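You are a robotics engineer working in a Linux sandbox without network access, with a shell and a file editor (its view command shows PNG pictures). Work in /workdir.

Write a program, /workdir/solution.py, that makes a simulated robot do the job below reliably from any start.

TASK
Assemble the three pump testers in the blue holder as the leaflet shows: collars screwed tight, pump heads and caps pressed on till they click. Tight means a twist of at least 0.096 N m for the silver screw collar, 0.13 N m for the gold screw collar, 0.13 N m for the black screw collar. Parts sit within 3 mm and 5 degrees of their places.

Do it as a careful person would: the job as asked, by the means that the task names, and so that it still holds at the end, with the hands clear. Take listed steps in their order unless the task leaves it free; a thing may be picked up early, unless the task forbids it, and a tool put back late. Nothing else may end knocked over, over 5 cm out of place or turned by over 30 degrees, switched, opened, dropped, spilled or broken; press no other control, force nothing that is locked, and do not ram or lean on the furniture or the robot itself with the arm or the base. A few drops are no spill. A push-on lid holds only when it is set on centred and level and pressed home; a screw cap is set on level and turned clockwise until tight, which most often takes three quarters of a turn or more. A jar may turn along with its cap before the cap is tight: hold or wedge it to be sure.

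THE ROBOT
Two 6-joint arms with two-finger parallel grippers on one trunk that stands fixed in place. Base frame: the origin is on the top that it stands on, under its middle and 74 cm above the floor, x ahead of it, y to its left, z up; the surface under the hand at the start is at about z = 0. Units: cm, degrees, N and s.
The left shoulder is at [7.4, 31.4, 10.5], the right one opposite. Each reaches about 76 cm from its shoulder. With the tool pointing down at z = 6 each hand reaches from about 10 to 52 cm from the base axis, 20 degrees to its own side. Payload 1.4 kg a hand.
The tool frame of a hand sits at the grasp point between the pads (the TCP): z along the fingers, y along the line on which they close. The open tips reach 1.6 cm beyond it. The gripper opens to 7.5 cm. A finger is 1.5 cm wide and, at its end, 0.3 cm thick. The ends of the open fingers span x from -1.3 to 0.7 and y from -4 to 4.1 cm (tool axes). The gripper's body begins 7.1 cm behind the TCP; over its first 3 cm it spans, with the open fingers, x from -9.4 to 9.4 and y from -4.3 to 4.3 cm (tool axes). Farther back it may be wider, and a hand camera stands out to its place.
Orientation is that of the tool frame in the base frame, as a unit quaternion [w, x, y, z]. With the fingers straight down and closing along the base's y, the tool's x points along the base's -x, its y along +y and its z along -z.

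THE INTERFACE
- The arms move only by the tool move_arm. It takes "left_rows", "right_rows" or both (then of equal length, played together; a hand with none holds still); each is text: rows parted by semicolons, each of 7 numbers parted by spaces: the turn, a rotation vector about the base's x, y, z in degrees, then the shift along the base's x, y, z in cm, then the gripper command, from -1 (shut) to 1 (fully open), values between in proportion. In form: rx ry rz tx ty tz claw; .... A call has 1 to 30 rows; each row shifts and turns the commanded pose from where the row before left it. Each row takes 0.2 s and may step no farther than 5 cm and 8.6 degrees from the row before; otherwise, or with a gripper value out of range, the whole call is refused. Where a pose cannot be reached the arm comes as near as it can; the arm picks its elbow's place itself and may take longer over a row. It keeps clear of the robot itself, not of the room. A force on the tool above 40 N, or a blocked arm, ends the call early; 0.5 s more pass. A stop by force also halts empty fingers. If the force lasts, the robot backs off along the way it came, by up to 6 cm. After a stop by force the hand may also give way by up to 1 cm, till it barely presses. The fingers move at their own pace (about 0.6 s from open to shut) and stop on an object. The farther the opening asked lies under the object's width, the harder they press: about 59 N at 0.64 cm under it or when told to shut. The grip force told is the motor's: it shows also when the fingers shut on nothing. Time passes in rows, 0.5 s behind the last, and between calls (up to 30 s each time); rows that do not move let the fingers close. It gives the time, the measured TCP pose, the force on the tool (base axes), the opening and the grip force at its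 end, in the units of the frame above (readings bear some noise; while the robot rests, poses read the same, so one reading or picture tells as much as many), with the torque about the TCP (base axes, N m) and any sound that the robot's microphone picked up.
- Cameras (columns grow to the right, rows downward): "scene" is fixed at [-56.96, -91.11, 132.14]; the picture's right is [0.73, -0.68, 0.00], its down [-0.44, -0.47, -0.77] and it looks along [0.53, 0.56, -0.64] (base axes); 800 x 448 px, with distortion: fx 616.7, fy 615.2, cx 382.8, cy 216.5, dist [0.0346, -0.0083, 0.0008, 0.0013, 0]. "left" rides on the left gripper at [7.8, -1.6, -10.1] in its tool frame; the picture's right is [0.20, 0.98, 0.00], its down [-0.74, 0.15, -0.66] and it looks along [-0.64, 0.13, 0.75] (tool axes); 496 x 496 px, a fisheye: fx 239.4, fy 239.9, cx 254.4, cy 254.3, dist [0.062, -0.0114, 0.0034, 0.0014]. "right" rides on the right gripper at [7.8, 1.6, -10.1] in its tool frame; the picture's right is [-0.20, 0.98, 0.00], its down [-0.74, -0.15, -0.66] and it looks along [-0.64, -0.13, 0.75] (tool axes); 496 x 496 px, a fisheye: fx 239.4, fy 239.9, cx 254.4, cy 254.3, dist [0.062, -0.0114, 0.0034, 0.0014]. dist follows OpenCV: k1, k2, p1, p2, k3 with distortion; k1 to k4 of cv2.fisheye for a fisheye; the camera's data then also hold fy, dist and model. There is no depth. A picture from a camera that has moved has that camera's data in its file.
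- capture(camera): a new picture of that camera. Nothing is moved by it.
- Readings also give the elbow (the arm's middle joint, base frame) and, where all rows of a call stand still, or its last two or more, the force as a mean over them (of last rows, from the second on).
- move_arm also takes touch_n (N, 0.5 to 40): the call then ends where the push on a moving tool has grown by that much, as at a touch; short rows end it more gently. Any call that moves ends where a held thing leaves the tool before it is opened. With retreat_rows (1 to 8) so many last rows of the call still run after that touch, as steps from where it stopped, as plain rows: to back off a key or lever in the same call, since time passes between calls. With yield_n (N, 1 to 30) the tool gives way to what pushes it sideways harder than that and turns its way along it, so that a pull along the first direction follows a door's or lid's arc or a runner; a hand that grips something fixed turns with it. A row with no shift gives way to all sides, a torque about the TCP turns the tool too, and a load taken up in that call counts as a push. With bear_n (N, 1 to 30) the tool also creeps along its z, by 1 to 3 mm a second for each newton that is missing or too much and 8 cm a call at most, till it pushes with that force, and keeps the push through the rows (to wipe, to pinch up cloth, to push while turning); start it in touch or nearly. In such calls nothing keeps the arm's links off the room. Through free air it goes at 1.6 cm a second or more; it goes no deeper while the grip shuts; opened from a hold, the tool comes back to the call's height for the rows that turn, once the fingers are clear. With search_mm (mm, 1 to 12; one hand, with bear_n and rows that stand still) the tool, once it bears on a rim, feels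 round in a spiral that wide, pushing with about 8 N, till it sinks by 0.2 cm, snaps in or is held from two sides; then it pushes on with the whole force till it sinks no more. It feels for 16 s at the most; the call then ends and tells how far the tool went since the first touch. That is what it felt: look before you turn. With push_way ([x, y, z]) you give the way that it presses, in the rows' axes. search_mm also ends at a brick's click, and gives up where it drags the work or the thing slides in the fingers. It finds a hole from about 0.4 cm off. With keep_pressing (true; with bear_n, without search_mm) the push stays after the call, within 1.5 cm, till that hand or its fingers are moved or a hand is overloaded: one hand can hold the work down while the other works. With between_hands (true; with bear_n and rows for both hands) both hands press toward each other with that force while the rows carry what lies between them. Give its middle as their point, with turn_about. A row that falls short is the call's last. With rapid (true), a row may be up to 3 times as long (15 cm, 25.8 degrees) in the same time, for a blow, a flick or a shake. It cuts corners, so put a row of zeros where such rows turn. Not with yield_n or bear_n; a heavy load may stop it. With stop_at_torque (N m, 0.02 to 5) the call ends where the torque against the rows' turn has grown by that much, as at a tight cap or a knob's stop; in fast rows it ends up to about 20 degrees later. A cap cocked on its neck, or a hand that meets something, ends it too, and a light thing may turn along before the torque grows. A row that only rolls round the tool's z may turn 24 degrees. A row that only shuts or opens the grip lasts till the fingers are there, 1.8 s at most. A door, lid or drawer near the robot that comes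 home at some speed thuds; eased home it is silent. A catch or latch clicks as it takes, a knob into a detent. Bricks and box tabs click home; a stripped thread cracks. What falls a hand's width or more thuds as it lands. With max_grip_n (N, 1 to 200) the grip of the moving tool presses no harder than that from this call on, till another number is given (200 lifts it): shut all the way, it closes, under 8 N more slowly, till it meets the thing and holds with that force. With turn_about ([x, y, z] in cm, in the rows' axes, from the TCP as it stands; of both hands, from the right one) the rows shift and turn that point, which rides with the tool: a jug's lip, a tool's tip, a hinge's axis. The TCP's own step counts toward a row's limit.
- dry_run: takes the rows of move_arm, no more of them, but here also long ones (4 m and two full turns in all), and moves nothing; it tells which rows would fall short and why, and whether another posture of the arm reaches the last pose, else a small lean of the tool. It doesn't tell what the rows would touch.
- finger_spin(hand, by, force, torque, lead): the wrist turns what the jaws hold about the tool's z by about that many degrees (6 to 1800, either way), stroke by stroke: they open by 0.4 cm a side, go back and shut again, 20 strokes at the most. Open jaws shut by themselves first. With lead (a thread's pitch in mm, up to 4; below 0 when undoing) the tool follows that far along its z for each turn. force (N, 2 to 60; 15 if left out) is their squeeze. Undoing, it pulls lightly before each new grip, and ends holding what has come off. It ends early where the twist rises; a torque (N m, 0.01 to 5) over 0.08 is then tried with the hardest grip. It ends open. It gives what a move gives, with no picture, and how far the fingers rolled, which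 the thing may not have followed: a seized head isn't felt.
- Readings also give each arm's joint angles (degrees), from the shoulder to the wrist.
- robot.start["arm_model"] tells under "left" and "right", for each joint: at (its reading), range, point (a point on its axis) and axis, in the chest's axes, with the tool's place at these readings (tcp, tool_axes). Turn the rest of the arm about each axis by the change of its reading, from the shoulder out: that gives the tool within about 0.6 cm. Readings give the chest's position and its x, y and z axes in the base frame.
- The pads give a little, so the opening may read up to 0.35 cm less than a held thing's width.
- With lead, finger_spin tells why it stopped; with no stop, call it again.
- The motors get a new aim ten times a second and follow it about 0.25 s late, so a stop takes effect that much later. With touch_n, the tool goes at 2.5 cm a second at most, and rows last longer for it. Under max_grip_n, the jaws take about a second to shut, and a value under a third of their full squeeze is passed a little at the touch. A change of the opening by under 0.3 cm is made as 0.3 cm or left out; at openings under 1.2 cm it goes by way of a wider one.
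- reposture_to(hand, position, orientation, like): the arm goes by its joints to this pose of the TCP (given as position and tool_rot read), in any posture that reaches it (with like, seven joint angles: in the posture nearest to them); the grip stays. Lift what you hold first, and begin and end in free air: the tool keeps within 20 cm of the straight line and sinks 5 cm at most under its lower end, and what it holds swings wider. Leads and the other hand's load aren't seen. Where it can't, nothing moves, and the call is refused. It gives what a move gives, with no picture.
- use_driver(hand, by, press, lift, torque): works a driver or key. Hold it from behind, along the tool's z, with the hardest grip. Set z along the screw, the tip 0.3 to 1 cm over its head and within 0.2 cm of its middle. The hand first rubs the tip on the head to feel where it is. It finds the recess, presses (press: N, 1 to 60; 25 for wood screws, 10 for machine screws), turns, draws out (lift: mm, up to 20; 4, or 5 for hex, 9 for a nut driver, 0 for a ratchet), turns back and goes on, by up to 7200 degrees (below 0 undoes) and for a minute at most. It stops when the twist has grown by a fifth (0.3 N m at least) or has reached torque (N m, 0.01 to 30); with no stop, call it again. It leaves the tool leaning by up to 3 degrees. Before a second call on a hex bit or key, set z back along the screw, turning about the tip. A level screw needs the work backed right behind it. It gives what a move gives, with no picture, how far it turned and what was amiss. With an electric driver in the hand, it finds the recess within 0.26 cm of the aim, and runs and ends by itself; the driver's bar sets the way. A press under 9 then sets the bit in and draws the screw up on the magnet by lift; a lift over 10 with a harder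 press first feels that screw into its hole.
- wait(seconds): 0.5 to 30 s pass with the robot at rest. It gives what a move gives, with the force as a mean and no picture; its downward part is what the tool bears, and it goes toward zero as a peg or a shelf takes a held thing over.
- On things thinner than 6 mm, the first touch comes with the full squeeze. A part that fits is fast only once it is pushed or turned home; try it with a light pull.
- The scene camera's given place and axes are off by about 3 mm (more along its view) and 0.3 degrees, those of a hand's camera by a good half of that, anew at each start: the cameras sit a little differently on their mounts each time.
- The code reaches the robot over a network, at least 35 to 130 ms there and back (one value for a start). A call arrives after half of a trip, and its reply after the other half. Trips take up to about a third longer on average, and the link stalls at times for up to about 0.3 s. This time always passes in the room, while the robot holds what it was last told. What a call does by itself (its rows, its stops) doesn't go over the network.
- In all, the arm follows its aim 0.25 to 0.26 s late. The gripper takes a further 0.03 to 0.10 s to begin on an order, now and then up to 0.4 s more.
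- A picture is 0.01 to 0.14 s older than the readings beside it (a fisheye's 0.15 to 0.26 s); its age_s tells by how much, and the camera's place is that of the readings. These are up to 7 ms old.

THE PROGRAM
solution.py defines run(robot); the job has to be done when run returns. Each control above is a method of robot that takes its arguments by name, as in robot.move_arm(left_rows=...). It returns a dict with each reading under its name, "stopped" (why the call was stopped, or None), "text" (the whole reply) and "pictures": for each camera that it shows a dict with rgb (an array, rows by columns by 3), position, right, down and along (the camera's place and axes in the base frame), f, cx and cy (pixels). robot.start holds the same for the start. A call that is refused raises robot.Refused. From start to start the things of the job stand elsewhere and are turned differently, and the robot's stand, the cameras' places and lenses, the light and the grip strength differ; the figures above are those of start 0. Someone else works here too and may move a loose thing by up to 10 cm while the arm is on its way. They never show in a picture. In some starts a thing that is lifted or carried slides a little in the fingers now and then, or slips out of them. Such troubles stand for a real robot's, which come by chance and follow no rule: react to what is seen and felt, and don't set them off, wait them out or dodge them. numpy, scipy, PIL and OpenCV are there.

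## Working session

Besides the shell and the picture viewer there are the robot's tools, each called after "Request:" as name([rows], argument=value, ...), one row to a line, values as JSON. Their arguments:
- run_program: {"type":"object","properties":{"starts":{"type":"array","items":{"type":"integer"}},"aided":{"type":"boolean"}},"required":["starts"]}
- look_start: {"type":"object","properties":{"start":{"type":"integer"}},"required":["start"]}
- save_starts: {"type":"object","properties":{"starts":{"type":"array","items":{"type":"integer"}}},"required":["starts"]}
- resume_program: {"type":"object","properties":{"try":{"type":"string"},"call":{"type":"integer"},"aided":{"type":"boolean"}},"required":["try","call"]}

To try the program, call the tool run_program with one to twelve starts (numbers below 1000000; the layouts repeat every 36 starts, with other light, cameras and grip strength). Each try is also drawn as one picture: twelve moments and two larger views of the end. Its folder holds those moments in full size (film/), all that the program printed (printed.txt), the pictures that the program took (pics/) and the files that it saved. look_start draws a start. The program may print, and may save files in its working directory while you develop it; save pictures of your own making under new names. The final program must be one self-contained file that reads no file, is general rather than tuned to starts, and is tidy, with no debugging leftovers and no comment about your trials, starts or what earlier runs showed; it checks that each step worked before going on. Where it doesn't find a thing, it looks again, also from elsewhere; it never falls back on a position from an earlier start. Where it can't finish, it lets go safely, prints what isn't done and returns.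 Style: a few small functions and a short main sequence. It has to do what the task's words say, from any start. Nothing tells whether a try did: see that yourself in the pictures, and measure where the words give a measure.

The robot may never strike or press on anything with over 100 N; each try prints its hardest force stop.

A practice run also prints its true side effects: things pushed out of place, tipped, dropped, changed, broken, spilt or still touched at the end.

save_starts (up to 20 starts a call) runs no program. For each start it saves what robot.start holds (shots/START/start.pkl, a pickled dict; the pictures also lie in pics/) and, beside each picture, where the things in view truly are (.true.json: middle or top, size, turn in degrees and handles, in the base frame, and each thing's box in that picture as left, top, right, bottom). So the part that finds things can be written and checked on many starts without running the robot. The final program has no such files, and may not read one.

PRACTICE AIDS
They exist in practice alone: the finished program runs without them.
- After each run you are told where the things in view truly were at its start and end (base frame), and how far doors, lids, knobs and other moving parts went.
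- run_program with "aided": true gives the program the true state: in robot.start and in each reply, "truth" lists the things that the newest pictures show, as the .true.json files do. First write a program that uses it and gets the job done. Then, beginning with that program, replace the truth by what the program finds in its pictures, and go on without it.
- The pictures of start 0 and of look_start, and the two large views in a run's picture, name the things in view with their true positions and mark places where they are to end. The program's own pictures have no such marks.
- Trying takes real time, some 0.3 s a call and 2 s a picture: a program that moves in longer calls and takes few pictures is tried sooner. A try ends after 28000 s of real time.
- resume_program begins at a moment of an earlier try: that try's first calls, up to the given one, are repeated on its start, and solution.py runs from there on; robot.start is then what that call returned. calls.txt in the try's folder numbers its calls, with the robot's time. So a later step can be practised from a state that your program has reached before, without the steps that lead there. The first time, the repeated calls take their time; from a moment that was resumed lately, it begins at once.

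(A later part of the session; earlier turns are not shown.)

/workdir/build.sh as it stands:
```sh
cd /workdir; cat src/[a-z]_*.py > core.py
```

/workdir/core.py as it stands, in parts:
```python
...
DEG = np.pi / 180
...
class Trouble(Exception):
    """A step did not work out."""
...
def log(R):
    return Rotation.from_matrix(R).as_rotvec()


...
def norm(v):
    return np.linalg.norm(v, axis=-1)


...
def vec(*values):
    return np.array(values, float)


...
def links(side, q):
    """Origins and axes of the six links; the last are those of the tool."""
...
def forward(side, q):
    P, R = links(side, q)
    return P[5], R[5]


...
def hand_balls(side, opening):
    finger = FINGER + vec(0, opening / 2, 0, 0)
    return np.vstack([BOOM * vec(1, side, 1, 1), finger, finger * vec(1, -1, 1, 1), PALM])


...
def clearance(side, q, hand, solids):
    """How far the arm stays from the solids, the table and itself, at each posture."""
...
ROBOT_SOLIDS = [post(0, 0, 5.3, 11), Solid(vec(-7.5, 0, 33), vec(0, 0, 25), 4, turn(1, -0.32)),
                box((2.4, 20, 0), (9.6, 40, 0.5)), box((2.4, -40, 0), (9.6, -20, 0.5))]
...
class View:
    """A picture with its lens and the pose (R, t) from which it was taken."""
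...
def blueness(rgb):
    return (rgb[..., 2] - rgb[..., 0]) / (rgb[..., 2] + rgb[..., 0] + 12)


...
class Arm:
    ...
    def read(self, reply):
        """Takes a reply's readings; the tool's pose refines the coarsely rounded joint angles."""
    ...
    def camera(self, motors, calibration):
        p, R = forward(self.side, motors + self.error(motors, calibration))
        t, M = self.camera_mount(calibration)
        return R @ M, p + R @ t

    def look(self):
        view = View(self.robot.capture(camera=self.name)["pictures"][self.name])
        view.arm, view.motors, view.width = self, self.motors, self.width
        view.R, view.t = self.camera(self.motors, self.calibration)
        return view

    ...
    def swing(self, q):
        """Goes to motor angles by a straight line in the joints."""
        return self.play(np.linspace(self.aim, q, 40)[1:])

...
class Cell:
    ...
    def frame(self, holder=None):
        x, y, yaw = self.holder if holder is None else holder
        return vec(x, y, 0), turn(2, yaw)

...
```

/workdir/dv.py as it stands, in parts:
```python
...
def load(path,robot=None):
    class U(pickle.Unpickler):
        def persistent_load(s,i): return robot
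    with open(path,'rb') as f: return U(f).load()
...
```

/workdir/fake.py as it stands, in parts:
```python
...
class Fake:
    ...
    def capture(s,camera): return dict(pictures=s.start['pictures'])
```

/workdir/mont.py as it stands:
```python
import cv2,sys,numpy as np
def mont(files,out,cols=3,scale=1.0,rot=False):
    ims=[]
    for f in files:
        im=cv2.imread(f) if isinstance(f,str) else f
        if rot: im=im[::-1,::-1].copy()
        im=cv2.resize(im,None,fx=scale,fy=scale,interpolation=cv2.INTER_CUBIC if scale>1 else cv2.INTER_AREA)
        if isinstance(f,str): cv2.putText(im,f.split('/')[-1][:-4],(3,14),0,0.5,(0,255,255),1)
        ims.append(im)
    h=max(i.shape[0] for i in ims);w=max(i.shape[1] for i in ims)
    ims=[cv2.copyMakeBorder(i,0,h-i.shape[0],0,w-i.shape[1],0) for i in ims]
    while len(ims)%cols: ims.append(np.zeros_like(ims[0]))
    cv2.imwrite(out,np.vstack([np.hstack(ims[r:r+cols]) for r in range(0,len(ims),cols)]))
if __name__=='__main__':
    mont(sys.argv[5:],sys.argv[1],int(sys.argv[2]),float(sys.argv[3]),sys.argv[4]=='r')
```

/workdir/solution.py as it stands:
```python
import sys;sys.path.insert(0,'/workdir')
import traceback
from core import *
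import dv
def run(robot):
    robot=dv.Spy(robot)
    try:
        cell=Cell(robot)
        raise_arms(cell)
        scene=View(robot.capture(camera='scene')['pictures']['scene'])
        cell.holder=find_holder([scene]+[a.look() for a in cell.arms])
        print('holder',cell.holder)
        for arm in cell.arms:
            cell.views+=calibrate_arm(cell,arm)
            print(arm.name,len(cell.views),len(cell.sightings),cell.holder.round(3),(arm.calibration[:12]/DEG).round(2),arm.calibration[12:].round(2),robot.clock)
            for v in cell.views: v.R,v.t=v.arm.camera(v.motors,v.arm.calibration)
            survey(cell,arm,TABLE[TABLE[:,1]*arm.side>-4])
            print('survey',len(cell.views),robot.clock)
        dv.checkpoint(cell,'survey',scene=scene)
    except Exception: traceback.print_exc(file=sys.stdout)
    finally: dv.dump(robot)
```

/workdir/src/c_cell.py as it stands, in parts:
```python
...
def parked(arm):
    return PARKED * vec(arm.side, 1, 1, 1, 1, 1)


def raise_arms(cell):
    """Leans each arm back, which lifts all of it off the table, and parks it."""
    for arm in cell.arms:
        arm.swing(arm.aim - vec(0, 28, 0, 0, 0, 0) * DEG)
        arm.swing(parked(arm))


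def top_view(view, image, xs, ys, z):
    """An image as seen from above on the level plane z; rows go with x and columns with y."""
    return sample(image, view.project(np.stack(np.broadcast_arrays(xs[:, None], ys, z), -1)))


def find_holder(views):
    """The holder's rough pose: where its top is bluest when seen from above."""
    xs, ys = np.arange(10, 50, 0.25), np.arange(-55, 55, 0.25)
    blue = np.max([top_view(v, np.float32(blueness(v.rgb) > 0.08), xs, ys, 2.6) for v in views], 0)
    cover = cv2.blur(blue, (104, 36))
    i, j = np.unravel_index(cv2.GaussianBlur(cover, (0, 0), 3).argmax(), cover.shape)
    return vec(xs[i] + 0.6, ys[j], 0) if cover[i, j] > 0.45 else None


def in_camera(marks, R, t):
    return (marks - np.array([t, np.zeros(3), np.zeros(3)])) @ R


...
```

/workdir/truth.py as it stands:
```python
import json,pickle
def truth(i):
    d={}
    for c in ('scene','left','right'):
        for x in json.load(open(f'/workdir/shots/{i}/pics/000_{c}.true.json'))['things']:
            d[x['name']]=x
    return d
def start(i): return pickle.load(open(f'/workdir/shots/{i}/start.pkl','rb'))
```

Request:
run_program(starts=[0,8,19,33,6,27], aided=true)

```text
start 0: the program ran to its end; ended at 110 s after 68 calls; force stops 0; side effects: none; picture: runs/005_start0/film.png
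truly, at the start (base frame, cm): serum tester bottle middle [17.2, -17.8, 4.1], turned -126.0 degrees; short dip tube pump middle [38.0, 43.0, 8.5], turned -90.0 degrees; foundation tester bottle middle [7.9, 9.1, 4.6], turned -122.0 degrees; medium dip tube pump middle [38.0, 55.0, 8.0], turned -90.0 degrees; cleanser tester bottle middle [20.6, 11.1, 5.3], turned -100.0 degrees; long dip tube pump middle [38.0, 49.0, 7.3], turned -90.0 degrees; silver screw collar middle [38.8, 7.8, 0.9], turned -180.0 degrees; silver pump head middle [16.7, 20.6, 0.8], turned 100.0 degrees; silver rimmed cap middle [22.1, 54.2, 1.4], turned 144.0 degrees; gold screw collar middle [39.2, -12.5, 0.9], turned -171.0 degrees; gold pump head middle [15.1, 15.8, 0.8], turned 45.0 degrees; gold rimmed cap middle [37.5, 29.1, 1.6], turned -85.0 degrees; black screw collar middle [26.8, -7.7, 0.9], turned 69.0 degrees; black pump head middle [13.0, 45.3, 0.8], turned -45.0 degrees; black rimmed cap middle [38.0, 17.4, 1.8], turned -8.0 degrees; tester leaflet middle [54.1, -11.0, 13.3], turned -88.0 degrees
truly, at the end (base frame, cm): serum tester bottle middle [17.2, -17.8, 4.1], turned -126.0 degrees; short dip tube pump middle [38.0, 43.0, 8.5], turned -90.0 degrees; foundation tester bottle middle [7.9, 9.1, 4.6], turned -122.0 degrees; medium dip tube pump middle [38.0, 55.0, 8.0], turned -90.0 degrees; cleanser tester bottle middle [20.6, 11.1, 5.3], turned -100.0 degrees; long dip tube pump middle [38.0, 49.0, 7.3], turned -90.0 degrees; silver screw collar middle [38.8, 7.8, 0.9], turned -180.0 degrees; silver pump head middle [16.7, 20.6, 0.8], turned 100.0 degrees; silver rimmed cap middle [22.1, 54.2, 1.4], turned 144.0 degrees; gold screw collar middle [39.2, -12.5, 0.9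], turned -171.0 degrees; gold pump head middle [15.1, 15.8, 0.8], turned 45.0 degrees; gold rimmed cap middle [37.5, 29.1, 1.6], turned -85.0 degrees; black screw collar middle [26.8, -7.7, 0.9], turned 69.0 degrees; black pump head middle [13.0, 45.3, 0.8], turned -45.0 degrees; black rimmed cap middle [38.0, 17.4, 1.8], turned -8.0 degrees; tester leaflet middle [54.1, -11.0, 13.3], turned -88.0 degrees
truly, parts that move: brown shipping carton left top flap turns from 90 (shut) to 0 (open) degrees: 0 at the start, 0 to 0 on the way, 0 at the end; brown shipping carton back top flap turns from 90 (shut) to 0 (open) degrees: 0 at the start, 0 to 0 on the way, 0 at the end
holder [31.1  17.25  0.  ]
left 7 7 [31.166 17.863 -0.   ] [ 0.21 -0.4  -0.79  0.83  0.52 -2.71  0.04  0.2   0.39 -0.5   0.16  0.07] [ 0.27  0.07 -0.18] 26.0
survey 15 59.0
right 22 14 [3.1335e+01 1.8204e+01 1.1000e-02] [ 0.51 -0.02  0.33 -1.31 -0.2  -2.22  0.01  0.1   0.22 -0.03  0.09 -0.01] [-0.12  0.15 -0.15] 83.3
survey 30 110.1
CHECKPOINT survey call 68 clock 110.1

start 8: the program ran to its end; ended at 110 s after 70 calls; force stops 0; side effects: none; picture: runs/005_start8/film.png
truly, at the start (base frame, cm): serum tester bottle middle [23.7, -30.2, 4.1], turned 106.0 degrees; short dip tube pump middle [38.0, 23.0, 8.5], turned -90.0 degrees; foundation tester bottle middle [24.4, -15.4, 4.6], turned 154.0 degrees; medium dip tube pump middle [38.0, 35.0, 8.0], turned -90.0 degrees; cleanser tester bottle middle [16.4, -46.8, 5.3], turned 94.0 degrees; long dip tube pump middle [38.0, 29.0, 7.3], turned -90.0 degrees; silver screw collar middle [19.0, -36.6, 0.9], turned 144.0 degrees; silver pump head middle [13.8, 33.4, 0.8], turned 65.0 degrees; silver rimmed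 cap middle [21.6, 14.8, 1.4], turned -132.0 degrees; gold screw collar middle [40.0, -10.9, 0.9], turned 102.0 degrees; gold pump head middle [13.1, 21.5, 0.8], turned 108.0 degrees; gold rimmed cap middle [14.9, 0.9, 1.6], turned -13.0 degrees; black screw collar middle [15.9, -11.7, 0.9], turned -18.0 degrees; black pump head middle [23.4, 32.3, 0.8], turned -111.0 degrees; black rimmed cap middle [31.9, -39.1, 1.8], turned 144.0 degrees; tester leaflet middle [54.1, -23.4, 13.3], turned -90.0 degrees
truly, at the end (base frame, cm): serum tester bottle middle [23.7, -30.2, 4.1], turned 106.0 degrees; short dip tube pump middle [38.0, 23.0, 8.5], turned -90.0 degrees; foundation tester bottle middle [24.4, -15.4, 4.6], turned 154.0 degrees; medium dip tube pump middle [38.0, 35.0, 8.0], turned -90.0 degrees; cleanser tester bottle middle [16.4, -46.8, 5.3], turned 94.0 degrees; long dip tube pump middle [38.0, 29.0, 7.3], turned -90.0 degrees; silver screw collar middle [19.0, -36.6, 0.9], turned 144.0 degrees; silver pump head middle [13.8, 33.4, 0.8], turned 65.0 degrees; silver rimmed cap middle [21.6, 14.8, 1.4], turned -132.0 degrees; gold screw collar middle [40.0, -10.9, 0.9], turned 102.0 degrees; gold pump head middle [13.1, 21.5, 0.8], turned 108.0 degrees; gold rimmed cap middle [14.9, 0.9, 1.6], turned -13.0 degrees; black screw collar middle [15.9, -11.7, 0.9], turned -18.0 degrees; black pump head middle [23.4, 32.3, 0.8], turned -111.0 degrees; black rimmed cap middle [31.9, -39.1, 1.8], turned 144.0 degrees; tester leaflet middle [54.1, -23.4, 13.3], turned -90.0 degrees
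truly, parts that move: brown shipping carton back top flap turns from 90 (shut) to 0 (open) degrees: 0 at the start, 0 to 0 on the way, 0 at the end; brown shipping carton right top flap turns from 90 (shut) to 0 (open) degrees: -0 at the start, -0 to -0 on the way, -0 at the end
holder [33.35 -2.75  0.  ]
left 8 7 [30.837 -2.067 -0.   ] [ 0.57 -0.13 -0.22  1.65  0.57 -0.11  0.03  0.17  0.16 -0.3   0.13  0.19] [ 0.11 -0.18 -0.13] 31.8
survey 16 58.7
right 23 14 [ 3.038e+01 -2.467e+00 -1.200e-02] [-0.46 -0.37  0.35  3.28  1.82  0.39  0.07  0.11  0.15 -0.42 -0.14 -0.11] [-0.05 -0.02 -0.13] 82.5
survey 31 110.3
CHECKPOINT survey call 70 clock 110.3

start 19: the program ran to its end; ended at 9 s after 7 calls; force stops 0; side effects: none; picture: runs/005_start19/film.png
truly, at the start (base frame, cm): serum tester bottle middle [21.0, -18.0, 4.1], turned -156.0 degrees; short dip tube pump middle [38.0, 38.0, 8.5], turned -90.0 degrees; foundation tester bottle middle [33.9, -39.7, 4.6], turned 45.0 degrees; medium dip tube pump middle [38.0, 50.0, 8.0], turned -90.0 degrees; cleanser tester bottle middle [31.0, -15.8, 5.3], turned -156.0 degrees; long dip tube pump middle [38.0, 44.0, 7.3], turned -90.0 degrees; silver screw collar middle [10.7, -9.3, 0.9], turned -125.0 degrees; silver pump head middle [29.2, 32.5, 0.8], turned 1.0 degrees; silver rimmed cap middle [16.9, 9.5, 1.4], turned 87.0 degrees; gold screw collar middle [27.9, -22.4, 0.9], turned 170.0 degrees; gold pump head middle [22.6, 34.9, 0.8], turned 28.0 degrees; gold rimmed cap middle [15.0, 16.7, 1.6], turned -100.0 degrees; black screw collar middle [13.9, 0.2, 0.9], turned 141.0 degrees; black pump head middle [19.5, 24.1, 0.8], turned 162.0 degrees; black rimmed cap middle [34.2,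 -28.4, 1.8], turned 40.0 degrees; tester leaflet middle [53.4, -10.0, 13.3], turned -90.0 degrees
truly, at the end (base frame, cm): serum tester bottle middle [21.0, -18.0, 4.1], turned -156.0 degrees; short dip tube pump middle [38.0, 38.0, 8.5], turned -90.0 degrees; foundation tester bottle middle [33.9, -39.7, 4.6], turned 45.0 degrees; medium dip tube pump middle [38.0, 50.0, 8.0], turned -90.0 degrees; cleanser tester bottle middle [31.0, -15.8, 5.3], turned -156.0 degrees; long dip tube pump middle [38.0, 44.0, 7.3], turned -90.0 degrees; silver pump head middle [29.2, 32.5, 0.8], turned 1.0 degrees; silver rimmed cap middle [16.9, 9.5, 1.4], turned 87.0 degrees; gold screw collar middle [27.9, -22.4, 0.9], turned 170.0 degrees; gold pump head middle [22.6, 34.9, 0.8], turned 28.0 degrees; gold rimmed cap middle [15.0, 16.7, 1.6], turned -100.0 degrees; black pump head middle [19.5, 24.1, 0.8], turned 162.0 degrees; black rimmed cap middle [34.2, -28.4, 1.8], turned 40.0 degrees; carton leaflet middle [50.6, 36.0, 13.3], turned 90.0 degrees
holder None
Traceback (most recent call last):
  File "solution.py", line 14, in run
    cell.views+=calibrate_arm(cell,arm)
                ~~~~~~~~~~~~~^^^^^^^^^^
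  File "/workdir/core.py", line 748, in calibrate_arm
    centre, axes = cell.frame()
                   ~~~~~~~~~~^^
  File "/workdir/core.py", line 565, in frame
    x, y, yaw = self.holder if holder is None else holder
    ^^^^^^^^^
TypeError: cannot unpack non-iterable NoneType object

start 33: the program ran to its end; ended at 8 s after 7 calls; force stops 0; side effects: none; picture: runs/005_start33/film.png
truly, at the start (base frame, cm): serum tester bottle middle [12.2, -15.1, 4.1], turned 152.0 degrees; short dip tube pump middle [38.0, 23.0, 8.5], turned -90.0 degrees; foundation tester bottle middle [34.3, -25.4, 4.6], turned -71.0 degrees; medium dip tube pump middle [38.0, 35.0, 8.0], turned -90.0 degrees; cleanser tester bottle middle [27.9, -41.8, 5.3], turned 165.0 degrees; long dip tube pump middle [38.0, 29.0, 7.3], turned -90.0 degrees; silver screw collar middle [26.4, -25.8, 0.9], turned 166.0 degrees; silver pump head middle [34.7, 22.0, 0.8], turned 95.0 degrees; silver rimmed cap middle [20.5, 31.1, 1.4], turned 64.0 degrees; gold screw collar middle [20.8, -5.2, 0.9], turned 178.0 degrees; gold pump head middle [23.2, 17.1, 0.8], turned 122.0 degrees; gold rimmed cap middle [17.5, 22.9, 1.6], turned 148.0 degrees; black screw collar middle [18.4, -22.5, 0.9], turned 121.0 degrees; black pump head middle [17.1, 5.5, 0.8], turned 79.0 degrees; black rimmed cap middle [20.2, -43.6, 1.8], turned -100.0 degrees; tester leaflet middle [49.7, -26.5, 13.3], turned -87.0 degrees
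truly, at the end (base frame, cm): serum tester bottle middle [12.2, -15.1, 4.1], turned 152.0 degrees; short dip tube pump middle [38.0, 23.0, 8.5], turned -90.0 degrees; medium dip tube pump middle [38.0, 35.0, 8.0], turned -90.0 degrees; cleanser tester bottle middle [27.9, -41.8, 5.3], turned 165.0 degrees; long dip tube pump middle [38.0, 29.0, 7.3], turned -90.0 degrees; silver pump head middle [34.7, 22.0, 0.8], turned 95.0 degrees; silver rimmed cap middle [20.5, 31.1, 1.4], turned 64.0 degrees; gold screw collar middle [20.8, -5.2, 0.9], turned 178.0 degrees; black screw collar middle [18.4, -22.5, 0.9], turned 121.0 degrees; black pump head middle [17.1, 5.5, 0.8], turned 79.0 degrees; black rimmed cap middle [20.2, -43.6, 1.8], turned -100.0 degrees; tester leaflet middle [49.7, -26.5, 13.3], turned -87.0 degrees
holder None
Traceback (most recent call last):
  File "solution.py", line 14, in run
    cell.views+=calibrate_arm(cell,arm)
                ~~~~~~~~~~~~~^^^^^^^^^^
  File "/workdir/core.py", line 748, in calibrate_arm
    centre, axes = cell.frame()
                   ~~~~~~~~~~^^
  File "/workdir/core.py", line 565, in frame
    x, y, yaw = self.holder if holder is None else holder
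    ^^^^^^^^^
TypeError: cannot unpack non-iterable NoneType object

start 6: the program ran to its end; ended at 108 s after 68 calls; force stops 0; side effects: none; picture: runs/005_start6/film.png
truly, at the start (base frame, cm): serum tester bottle middle [26.8, -8.1, 4.1], turned -91.0 degrees; short dip tube pump middle [33.0, 38.0, 8.5], turned -90.0 degrees; foundation tester bottle middle [15.7, -29.5, 4.6], turned 4.0 degrees; medium dip tube pump middle [33.0, 50.0, 8.0], turned -90.0 degrees; cleanser tester bottle middle [17.4, -11.5, 5.3], turned -152.0 degrees; long dip tube pump middle [33.0, 44.0, 7.3], turned -90.0 degrees; silver screw collar middle [23.7, -16.8, 0.9], turned 126.0 degrees; silver pump head middle [33.0, 18.7, 0.8], turned -5.0 degrees; silver rimmed cap middle [16.6, 0.3, 1.4], turned -160.0 degrees; gold screw collar middle [12.0, 16.2, 0.9], turned -86.0 degrees; gold pump head middle [18.4, 15.3, 0.8], turned 51.0 degrees; gold rimmed cap middle [25.4, 56.3, 1.6], turned -172.0 degrees; black screw collar middle [34.6, -0.9, 0.9], turned 162.0 degrees; black pump head middle [13.2, 24.9, 0.8], turned 177.0 degrees; black rimmed cap middle [33.0, 7.8, 1.8], turned -114.0 degrees; tester leaflet middle [49.3, -13.3, 13.3], turned -91.0 degrees
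truly, at the end (base frame, cm): serum tester bottle middle [26.8, -8.1, 4.1], turned -91.0 degrees; short dip tube pump middle [33.0, 38.0, 8.5], turned -90.0 degrees; medium dip tube pump middle [33.0, 50.0, 8.0], turned -90.0 degrees; cleanser tester bottle middle [17.4, -11.5, 5.3], turned -152.0 degrees; long dip tube pump middle [33.0, 44.0, 7.3], turned -90.0 degrees; silver screw collar middle [23.7, -16.8, 0.9], turned 126.0 degrees; silver pump head middle [33.0, 18.7, 0.8], turned -5.0 degrees; silver rimmed cap middle [16.6, 0.3, 1.4], turned -160.0 degrees; gold screw collar middle [12.0, 16.2, 0.9], turned -86.0 degrees; gold pump head middle [18.4, 15.3, 0.8], turned 51.0 degrees; gold rimmed cap middle [25.4, 56.3, 1.6], turned -172.0 degrees; black screw collar middle [34.6, -0.9, 0.9], turned 162.0 degrees; black pump head middle [13.2, 24.9, 0.8], turned 177.0 degrees; black rimmed cap middle [33.0, 7.8, 1.8], turned -114.0 degrees; carton leaflet middle [45.6, 36.0, 13.3], turned 90.0 degrees
truly, parts that move: brown shipping carton back top flap turns from 90 (shut) to 0 (open) degrees: 0 at the start, 0 to 0 on the way, 0 at the end; brown shipping carton left top flap turns from 90 (shut) to 0 (open) degrees: 0 at the start, 0 to 0 on the way, 0 at the end; brown shipping carton front top flap turns from 90 (shut) to 0 (open) degrees: 0 at the start, 0 to 0 on the way, 0 at the end
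holder [26.6  13.25  0.  ]
left 7 7 [27.01  13.535  0.   ] [-0.14 -0.93 -0.75 -0.98 -2.39  2.44  0.12  0.26  0.08 -0.44  0.08  0.05] [ 0.17  0.09 -0.13] 25.0
survey 15 56.1
right 22 14 [ 2.6604e+01  1.2917e+01 -1.6000e-02] [-1.25  1.24  0.37  1.72 -0.33 -3.51 -0.04  0.01  0.27 -0.53  0.03 -0.1 ] [ 0.03  0.22 -0.04] 79.8
survey 30 108.1
CHECKPOINT survey call 68 clock 108.1

start 27: the program ran to its end; ended at 8 s after 7 calls; force stops 0; side effects: none; picture: runs/005_start27/film.png
truly, at the start (base frame, cm): serum tester bottle middle [37.6, -30.1, 4.1], turned 16.0 degrees; short dip tube pump middle [38.0, 33.0, 8.5], turned -90.0 degrees; foundation tester bottle middle [26.7, -11.8, 4.6], turned 148.0 degrees; medium dip tube pump middle [38.0, 45.0, 8.0], turned -90.0 degrees; cleanser tester bottle middle [37.7, -44.1, 5.3], turned -164.0 degrees; long dip tube pump middle [38.0, 39.0, 7.3], turned -90.0 degrees; silver screw collar middle [21.9, 8.0, 0.9], turned 135.0 degrees; silver pump head middle [18.6, 27.3, 0.8], turned 169.0 degrees; silver rimmed cap middle [17.6, 20.9, 1.4], turned -49.0 degrees; gold screw collar middle [35.4, -14.5, 0.9], turned 23.0 degrees; gold pump head middle [24.5, 44.2, 0.8], turned -62.0 degrees; gold rimmed cap middle [28.1, 30.4, 1.6], turned -38.0 degrees; black screw collar middle [10.1, -5.3, 0.9], turned -101.0 degrees; black pump head middle [28.0, 39.1, 0.8], turned 128.0 degrees; black rimmed cap middle [10.8, -13.3, 1.8], turned 102.0 degrees; tester leaflet middle [54.7, -20.3, 13.3], turned -91.0 degrees
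truly, at the end (base frame, cm): serum tester bottle middle [37.6, -30.1, 4.1], turned 16.0 degrees; short dip tube pump middle [38.0, 33.0, 8.5], turned -90.0 degrees; foundation tester bottle middle [26.7, -11.8, 4.6], turned 148.0 degrees; medium dip tube pump middle [38.0, 45.0, 8.0], turned -90.0 degrees; cleanser tester bottle middle [37.7, -44.1, 5.3], turned -164.0 degrees; long dip tube pump middle [38.0, 39.0, 7.3], turned -90.0 degrees; silver pump head middle [18.6, 27.3, 0.8], turned 169.0 degrees; silver rimmed cap middle [17.6, 20.9, 1.4], turned -49.0 degrees; gold screw collar middle [35.4, -14.5, 0.9], turned 23.0 degrees; gold pump head middle [24.5, 44.2, 0.8], turned -62.0 degrees; gold rimmed cap middle [28.1, 30.4, 1.6], turned -38.0 degrees; black pump head middle [28.0, 39.1, 0.8], turned 128.0 degrees; carton leaflet middle [50.6, 31.0, 13.3], turned 90.0 degrees
holder None
Traceback (most recent call last):
  File "solution.py", line 14, in run
    cell.views+=calibrate_arm(cell,arm)
                ~~~~~~~~~~~~~^^^^^^^^^^
  File "/workdir/core.py", line 748, in calibrate_arm
    centre, axes = cell.frame()
                   ~~~~~~~~~~^^
  File "/workdir/core.py", line 565, in frame
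    x, y, yaw = self.holder if holder is None else holder
    ^^^^^^^^^
TypeError: cannot unpack non-iterable NoneType object
```

```bash
cd /workdir; cat > u3.py <<'EOF'
import dv,core,sys
from core import *
from truth import truth
np.set_printoptions(linewidth=200,suppress=True,precision=2)
for i in (0,8,6):
    d=dv.load(f'runs/005_start{i}/ck_survey.pkl'); cell=d['cell']
    T=vec(*truth(i)['short dip tube pump']['centre'][:2],0)-vec(6.4,25,0)
    print(i,cell.holder,T)
    for arm,m,sp,sR in cell.sightings:
        p,R=cell.frame(); Rc,t=arm.camera(m,arm.calibration)
        print(arm.name,m/DEG,'d',round(norm(sp),1),(p-t)@Rc-sp,log(Rc.T@R@sR.T)/DEG)
EOF
python3 u3.py; python3 mont.py v/a.png 3 0.65 n runs/005_start{19,33,27}/pics/00[5-7]_{scene,left,right}.png; ls runs/005_start19/pics
```

```text
0 [31.33 18.2   0.01] [31.6 18.   0. ]
left [-27.25 -27.29 117.54  57.22  82.94 -12.71] d 27.3 [-0.04  0.06  0.05] [-0.06 -0.13 -0.12]
left [ 24.72 -29.02 120.89  66.41 132.69  62.6 ] d 31.0 [ 0.02 -0.   -0.01] [-0.13 -0.19 -0.04]
left [-51.26  18.78  71.89  76.31  61.68 -64.8 ] d 31.4 [ 0.01 -0.04 -0.01] [-0.21 -0.03 -0.04]
left [-100.49  -48.4   125.9    74.     50.99  -47.4 ] d 36.7 [ 0.1  -0.04 -0.08] [-0.3  -0.01  0.57]
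left [-58.99 -18.5  111.88  81.29  55.79 -79.3 ] d 30.4 [-0.01 -0.04 -0.02] [-0.21 -0.05 -0.03]
left [ 2.81 -6.54 88.5  79.53 98.7  31.2 ] d 34.6 [-0.02  0.03  0.03] [ 0.11 -0.05 -0.1 ]
left [-34.29   1.52  80.41  79.8   84.1  -16.2 ] d 31.8 [ 0.    0.02 -0.05] [-0.14  0.22  0.14]
right [ 58.42  -0.05 101.01  32.09 102.29  12.3 ] d 31.3 [-0.02  0.09  0.04] [-0.13  0.07 -0.15]
right [ 48.4   35.82  39.75  78.95  73.7  -29.2 ] d 34.0 [ 0.05  0.12 -0.04] [ 0.09 -0.24 -0.03]
right [ 80.35  31.51  53.01  71.5  124.01  54.  ] d 32.5 [-0.16 -0.25  0.  ] [-0.2   0.01 -0.43]
right [ 42.89   6.93  94.11  65.99  44.01 -70.1 ] d 34.5 [ 0.01  0.03 -0.04] [ 0.38 -0.04  0.18]
right [116.51 -35.52 104.29  61.9  140.3   34.1 ] d 55.1 [ 0.14 -0.14 -0.05] [-0.08  0.46 -0.37]
right [ 52.23  13.21  83.    52.99  72.59 -25.7 ] d 32.7 [0.02 0.03 0.01] [ 0.12 -0.02 -0.28]
right [ 62.76  12.29  80.72  68.33 103.72  37.79] d 35.0 [0.   0.04 0.06] [-0.48 -0.08  0.11]
8 [30.38 -2.47 -0.01] [31.6 -2.   0. ]
left [-26.54   0.22  96.7   59.59 126.72  59.  ] d 31.4 [ 0.03  0.08 -0.55] [-0.52  0.21 -0.28]
left [-75.37 -30.   126.19  41.69  56.68 -31.8 ] d 32.2 [-0.01 -0.04  0.13] [-0.17 -0.29  0.04]
left [-46.02 -33.08 128.52  33.2  107.21  14.7 ] d 31.0 [-0.05 -0.06  0.04] [0.4  0.17 0.3 ]
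left [-86.61  20.4   73.73  71.33  34.11 -75.79] d 30.8 [ 0.08 -0.11 -0.08] [-0.11 -0.16 -0.04]
left [-48.17  -4.93 102.59  45.71  78.69 -15.3 ] d 26.6 [-0.13  0.09  0.06] [-0.28  0.11  0.21]
left [-94.76 -21.9  111.53  78.73  38.38 -77.49] d 37.6 [ 0.09 -0.03 -0.02] [-0.26 -0.16  0.01]
left [-43.44  10.    67.79  76.89  99.62  24.  ] d 34.7 [-0.08  0.07 -0.03] [0.23 0.79 0.69]
right [ 54.49  -1.92  96.39  58.21 102.81  27.  ] d 27.8 [0.01 0.07 0.03] [-0.27 -0.2  -0.01]
right [ 20.48  -1.8   97.59  69.8   51.21 -72.5 ] d 31.2 [-0.03 -0.03  0.08] [0.72 0.03 0.14]
right [119.19 -33.93 117.06  73.81 145.02  65.8 ] d 41.2 [-0.25 -0.1  -0.23] [-0.09  0.08 -0.97]
right [ 31.97 -37.43 128.67  37.11  83.12  -4.9 ] d 30.7 [ 0.09 -0.    0.03] [ 0.01 -0.02 -0.04]
right [ 81.02  16.    80.68  64.78 136.09  71.6 ] d 29.6 [ 0.02 -0.05  0.09] [-0.4   0.04  0.03]
right [ 70.72 -50.3  129.52  43.82 124.29  24.6 ] d 33.5 [ 0.11  0.09 -0.08] [-0.18  0.42  0.  ]
right [ 64.82  20.91  67.14  73.24 103.69  46.5 ] d 30.1 [-0.05  0.06 -0.02] [-0.47 -0.17 -0.07]
6 [26.6  12.92 -0.02] [26.6 13.   0. ]
left [-28.98 -19.1  110.62  65.22  87.59  -7.  ] d 26.9 [0.   0.06 0.  ] [0.   0.02 0.03]
left [-92.79 -20.91 112.08  80.29  41.78 -79.  ] d 31.7 [ 0.06 -0.05 -0.  ] [-0.28 -0.02  0.38]
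left [ 35.01 -34.29 120.35  84.42 136.77  71.2 ] d 35.0 [-0.09  0.    0.  ] [-0.08  0.01 -0.21]
left [-56.83  -1.56  93.11  77.88  69.02 -66.41] d 29.2 [-0.06  0.   -0.1 ] [-0.28  0.09 -0.17]
left [-58.78 -37.61 120.79  72.4   68.98 -43.8 ] d 30.7 [-0.   -0.08 -0.03] [-0.03  0.11  0.18]
left [ -5.39 -30.58 112.81  73.99 120.09  43.1 ] d 32.0 [ 0.06 -0.04  0.05] [0.06 0.1  0.24]
left [-24.91 -50.39 123.3   64.28  93.31  -2.1 ] d 31.4 [0.01 0.08 0.01] [-0.26 -0.13 -0.03]
right [ 81.68  18.44  75.33  58.11 125.3   52.1 ] d 27.7 [-0.07 -0.11 -0.05] [-0.36 -0.06 -0.29]
right [ 43.97   5.77  94.38  64.8   42.71 -68.6 ] d 30.6 [ 0.   -0.   -0.07] [ 1.06 -0.14  0.34]
right [ 85.49 -35.37 131.24  21.22 114.5   16.2 ] d 35.4 [ 0.04 -0.11  0.07] [-0.19  0.69 -0.27]
right [ 42.68 -24.52 123.77  28.49  66.91 -15.6 ] d 34.9 [0.23 0.07 0.24] [-0.08  0.19 -0.16]
right [53.54 25.51 57.91 80.8  93.18 19.7 ] d 31.5 [0.1  0.12 0.02] [-0.37 -0.33  0.17]
right [62.39  2.19 96.66 46.37 95.41 12.3 ] d 29.6 [-0.1   0.07 -0.02] [-0.03 -0.48 -0.22]
right [128.19 -44.52 108.31  72.42 146.2   46.7 ] d 51.0 [-0.05 -0.06 -0.11] [-0.44  0.54 -0.18]
000_left.json
000_left.png
000_right.json
000_right.png
000_scene.json
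000_scene.png
006_scene.json
006_scene.png
007_left.json
007_left.png
008_right.json
008_right.png[ WARN:0@0.026] global loadsave.cpp:275 findDecoder imread_('runs/005_start19/pics/00[5-7]_right.png'): can't open/read file: check file path/integrity
Traceback (most recent call last):
  File "/workdir/mont.py", line 15, in <module>
    mont(sys.argv[5:],sys.argv[1],int(sys.argv[2]),float(sys.argv[3]),sys.argv[4]=='r')
    ~~~~^^^^^^^^^^^^^^^^^^^^^^^^^^^^^^^^^^^^^^^^^^^^^^^^^^^^^^^^^^^^^^^^^^^^^^^^^^^^^^^
  File "/workdir/mont.py", line 7, in mont
    im=cv2.resize(im,None,fx=scale,fy=scale,interpolation=cv2.INTER_CUBIC if scale>1 else cv2.INTER_AREA)
cv2.error: OpenCV(4.12.0) /io/opencv/modules/imgproc/src/resize.cpp:4208: error: (-215:Assertion failed) !ssize.empty() in function 'resize'
```

```bash
cd /workdir; python3 mont.py v/a.png 3 0.65 n runs/005_start{19,33,27}/pics/00{6_scene,7_left,8_right}.png; cat > u4.py <<'EOF'
import dv,core,sys,json,glob
from core import *
np.set_printoptions(linewidth=200,suppress=True,precision=3)
d=dv.load(f'runs/005_start8/ck_survey.pkl'); cell=d['cell']
fs=sorted(glob.glob('runs/005_start8/pics/*t.json'))[4:]
for v,f in zip(cell.views,fs):
    j=json.load(open(f)); p,R=forward(v.arm.side,v.motors); t,M=v.arm.mount
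    Rj=np.array([j[k] for k in('right','down','along')]).T
    print(f[-14:],p+R@t-j['position'],log((R@M).T@Rj)/DEG,j['age_s'])
EOF
python3 u4.py
```

```text
/010_left.json [0.015 0.01  0.009] [0.032 0.017 0.086] 0.225
/013_left.json [-0.054  0.039  0.022] [0.108 0.112 0.048] 0.207
/015_left.json [-0.017 -0.012  0.033] [0.04  0.103 0.147] 0.217
/018_left.json [-0.051  0.008  0.031] [0.121 0.091 0.12 ] 0.217
/020_left.json [ 0.022 -0.021  0.031] [0.055 0.071 0.107] 0.205
/023_left.json [-0.006  0.006  0.034] [0.003 0.027 0.146] 0.228
/025_left.json [0.038 0.006 0.052] [0.038 0.025 0.087] 0.218
/027_left.json [-0.063  0.     0.013] [0.065 0.104 0.075] 0.228
/030_left.json [0.031 0.084 0.001] [ 0.036  0.056 -0.015] 0.226
/032_left.json [ 0.038  0.088 -0.006] [ 0.067  0.086 -0.013] 0.226
/034_left.json [0.017 0.021 0.001] [0.13  0.056 0.06 ] 0.213
/037_left.json [0.08  0.042 0.027] [-0.001 -0.008  0.09 ] 0.209
/039_left.json [-0.049  0.004  0.004] [0.013 0.094 0.042] 0.204
/042_left.json [ 0.034  0.051 -0.006] [0.073 0.066 0.007] 0.222
/044_left.json [0.028 0.034 0.016] [0.015 0.117 0.08 ] 0.226
/047_left.json [-0.088  0.057  0.012] [ 0.096 -0.004  0.144] 0.204
051_right.json [-0.001  0.043  0.048] [ 0.082  0.012 -0.025] 0.226
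053_right.json [-0.073 -0.001  0.084] [ 0.061  0.018 -0.029] 0.224
056_right.json [-0.057  0.031  0.077] [ 0.039  0.07  -0.085] 0.221
058_right.json [-0.046  0.047  0.072] [ 0.054 -0.013 -0.028] 0.231
060_right.json [0.009 0.037 0.07 ] [0.108 0.036 0.002] 0.241
063_right.json [-0.033  0.027  0.054] [0.005 0.038 0.127] 0.238
065_right.json [-0.014  0.035  0.031] [ 0.056  0.035 -0.043] 0.235
068_right.json [ 0.035 -0.071  0.016] [ 0.158 -0.033 -0.021] 0.223
070_right.json [ 0.035 -0.058  0.046] [ 0.159 -0.026 -0.031] 0.209
073_right.json [0.009 0.027 0.042] [0.058 0.001 0.02 ] 0.241
075_right.json [0.005 0.066 0.02 ] [ 0.089 -0.006 -0.013] 0.215
078_right.json [ 0.052 -0.046 -0.001] [0.05  0.037 0.013] 0.22
080_right.json [ 0.024 -0.004  0.033] [0.055 0.03  0.008] 0.226
083_right.json [-0.019  0.044  0.028] [ 0.046 -0.014 -0.029] 0.22
085_right.json [ 0.05  -0.005  0.047] [0.145 0.053 0.013] 0.211
```

View /workdir/v/a.png

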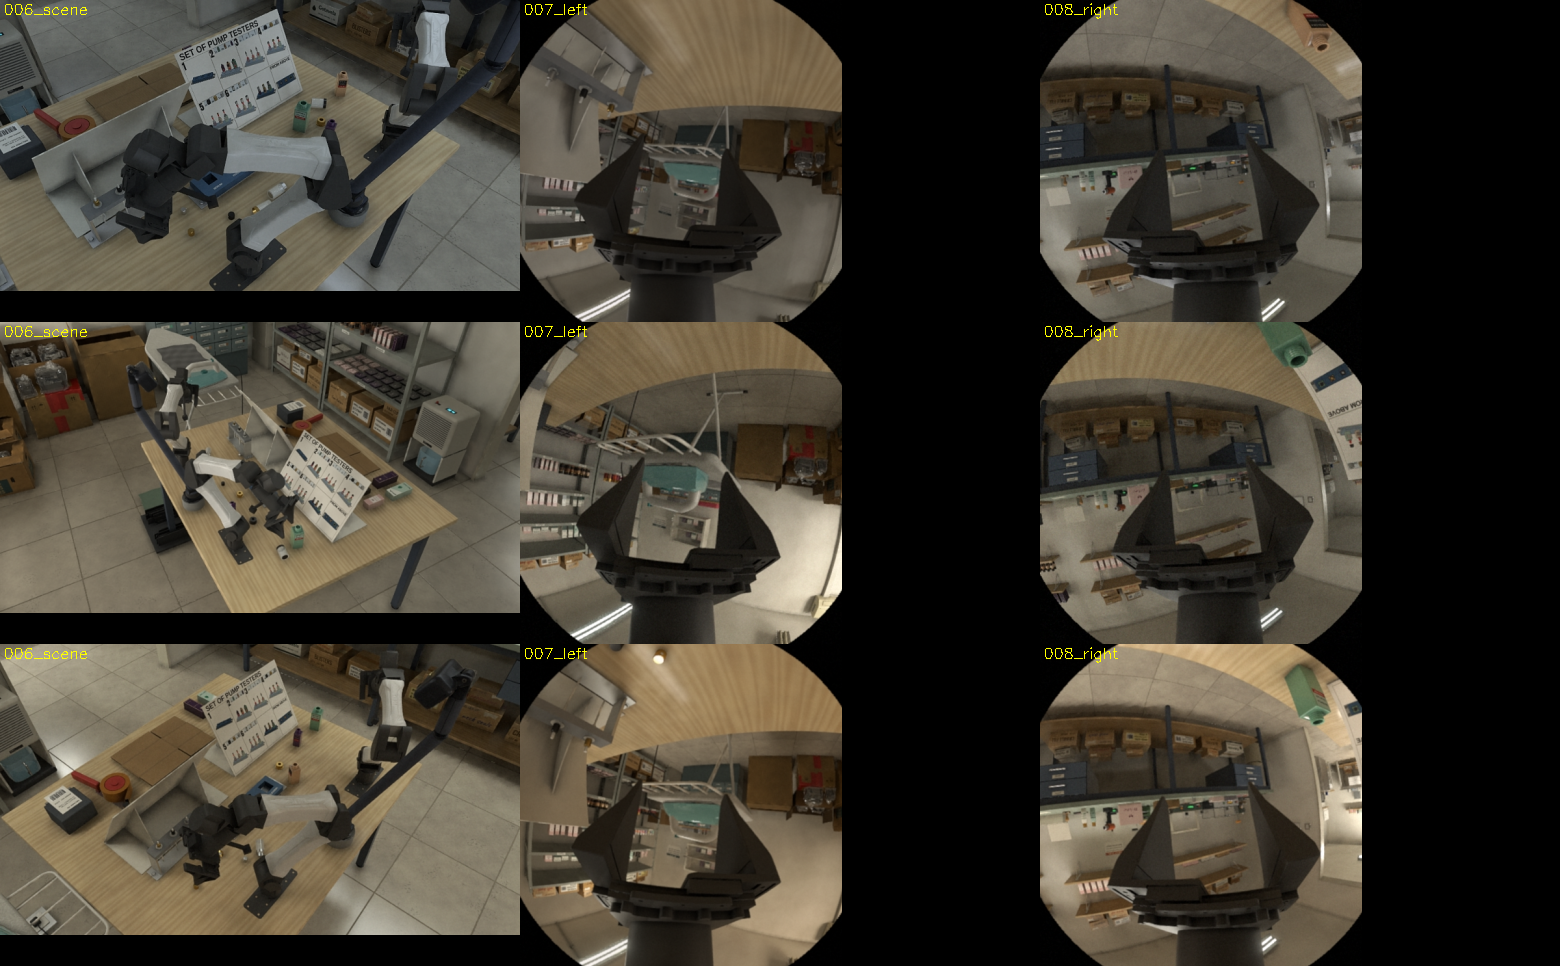

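```bash
cd /workdir; python3 - <<'EOF'
s=open('/workdir/src/b_arm.py').read()
s=s.replace('''    def look(self):
''','''    def look(self):
        self.read(self.robot.wait(seconds=0.5))
''')
open('/workdir/src/b_arm.py','w').write(s)
s=open('/workdir/src/c_cell.py').read()
a=s.index("def raise_arms(");b=s.index("def top_view(")
s=s[:a]+s[b:]
a=s.index("def find_holder(");b=s.index("def in_camera(")
s=s[:a]+'''def find_holder(cell):
    """Leans the arms back, which lifts them off the table, and looks round for the holder's blue top."""
    xs, ys = np.arange(10, 50, 0.25), np.arange(-55, 55, 0.25)
    blue = np.zeros((len(xs), len(ys)), np.float32)
    for arm in cell.arms:
        arm.swing(arm.aim - vec(0, 28, 0, 0, 0, 0) * DEG)
    for bearing in (-40, -10, 20):
        for arm in cell.arms:
            arm.swing(vec(bearing * arm.side, -42, 120, 55, 90, 0) * DEG)
            view = arm.look()
            blue = np.maximum(blue, top_view(view, np.float32(blueness(view.rgb) > 0.08), xs, ys, 2.6))
        cover = cv2.blur(blue, (104, 36))
        i, j = np.unravel_index(cv2.GaussianBlur(cover, (0, 0), 3).argmax(), cover.shape)
        if cover[i, j] > 0.6:
            cell.holder = vec(xs[i] + 0.6, ys[j], 0)
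            for arm in cell.arms:
                arm.swing(parked(arm))
            return
    raise Trouble("the blue holder is not to be seen")


'''+s[b:]
open('/workdir/src/c_cell.py','w').write(s)
s=open('/workdir/solution.py').read()
s=s.replace('''        raise_arms(cell)
        scene=View(robot.capture(camera='scene')['pictures']['scene'])
        cell.holder=find_holder([scene]+[a.look() for a in cell.arms])
''','''        find_holder(cell)
''').replace(",scene=scene","")
open('/workdir/solution.py','w').write(s)
EOF
sh build.sh; python3 -c "
from core import *
q=vec(-40,-42,120,55,90,0)*DEG
print(forward(1,q), links(1,q)[0], clearance(1,q[None],hand_balls(1,7.5),ROBOT_SOLIDS))
for b in range(-40,60,10):
  q=vec(b,-42,120,55,90,0)*DEG; print(b,[round(clearance(1,q[None],hand_balls(1,7.5),[s])[0],1) for s in ROBOT_SOLIDS])
"; cat runs/005_start8/pics/010_left.json
```

```text
(array([22.56403292, 16.10112609, 21.47809654]), array([[-0.52244105,  0.64278761,  0.56024944],
       [ 0.4383801 ,  0.76604444, -0.4701051 ],
       [-0.7313537 ,  0.        , -0.68199836]])) [[ 6.         30.         10.5       ]
 [ 7.53208889 28.71442478 10.5       ]
 [-6.00012298 40.06929876 30.11902339]
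 [11.40222054 25.46699874 41.08174542]
 [15.54806638 21.98822102 36.03495756]
 [22.56403292 16.10112609 21.47809654]] [6.27462349]
-40 [np.float64(6.3), np.float64(6.3), np.float64(6.3), np.float64(6.3)]
-30 [np.float64(6.3), np.float64(6.3), np.float64(6.3), np.float64(6.3)]
-20 [np.float64(6.3), np.float64(6.3), np.float64(6.3), np.float64(6.3)]
-10 [np.float64(6.3), np.float64(6.3), np.float64(6.3), np.float64(6.3)]
0 [np.float64(6.3), np.float64(6.3), np.float64(6.3), np.float64(6.3)]
10 [np.float64(6.3), np.float64(6.3), np.float64(6.3), np.float64(6.3)]
20 [np.float64(6.3), np.float64(6.3), np.float64(6.3), np.float64(6.3)]
30 [np.float64(6.3), np.float64(6.3), np.float64(6.3), np.float64(6.3)]
40 [np.float64(6.3), np.float64(6.3), np.float64(6.3), np.float64(6.3)]
50 [np.float64(6.3), np.float64(6.3), np.float64(6.3), np.float64(6.3)]
{"position": [19.46, 0.09, 24.67], "right": [-0.0074, 0.9933, -0.1156], "down": [0.4792, 0.1049, 0.8714], "along": [0.8777, -0.049, -0.4767], "f": 239.4, "cx": 254.4, "cy": 254.3, "fy": 239.9, "dist": [0.062, -0.0114, 0.0034, 0.0014], "model": "fisheye", "age_s": 0.225}
```

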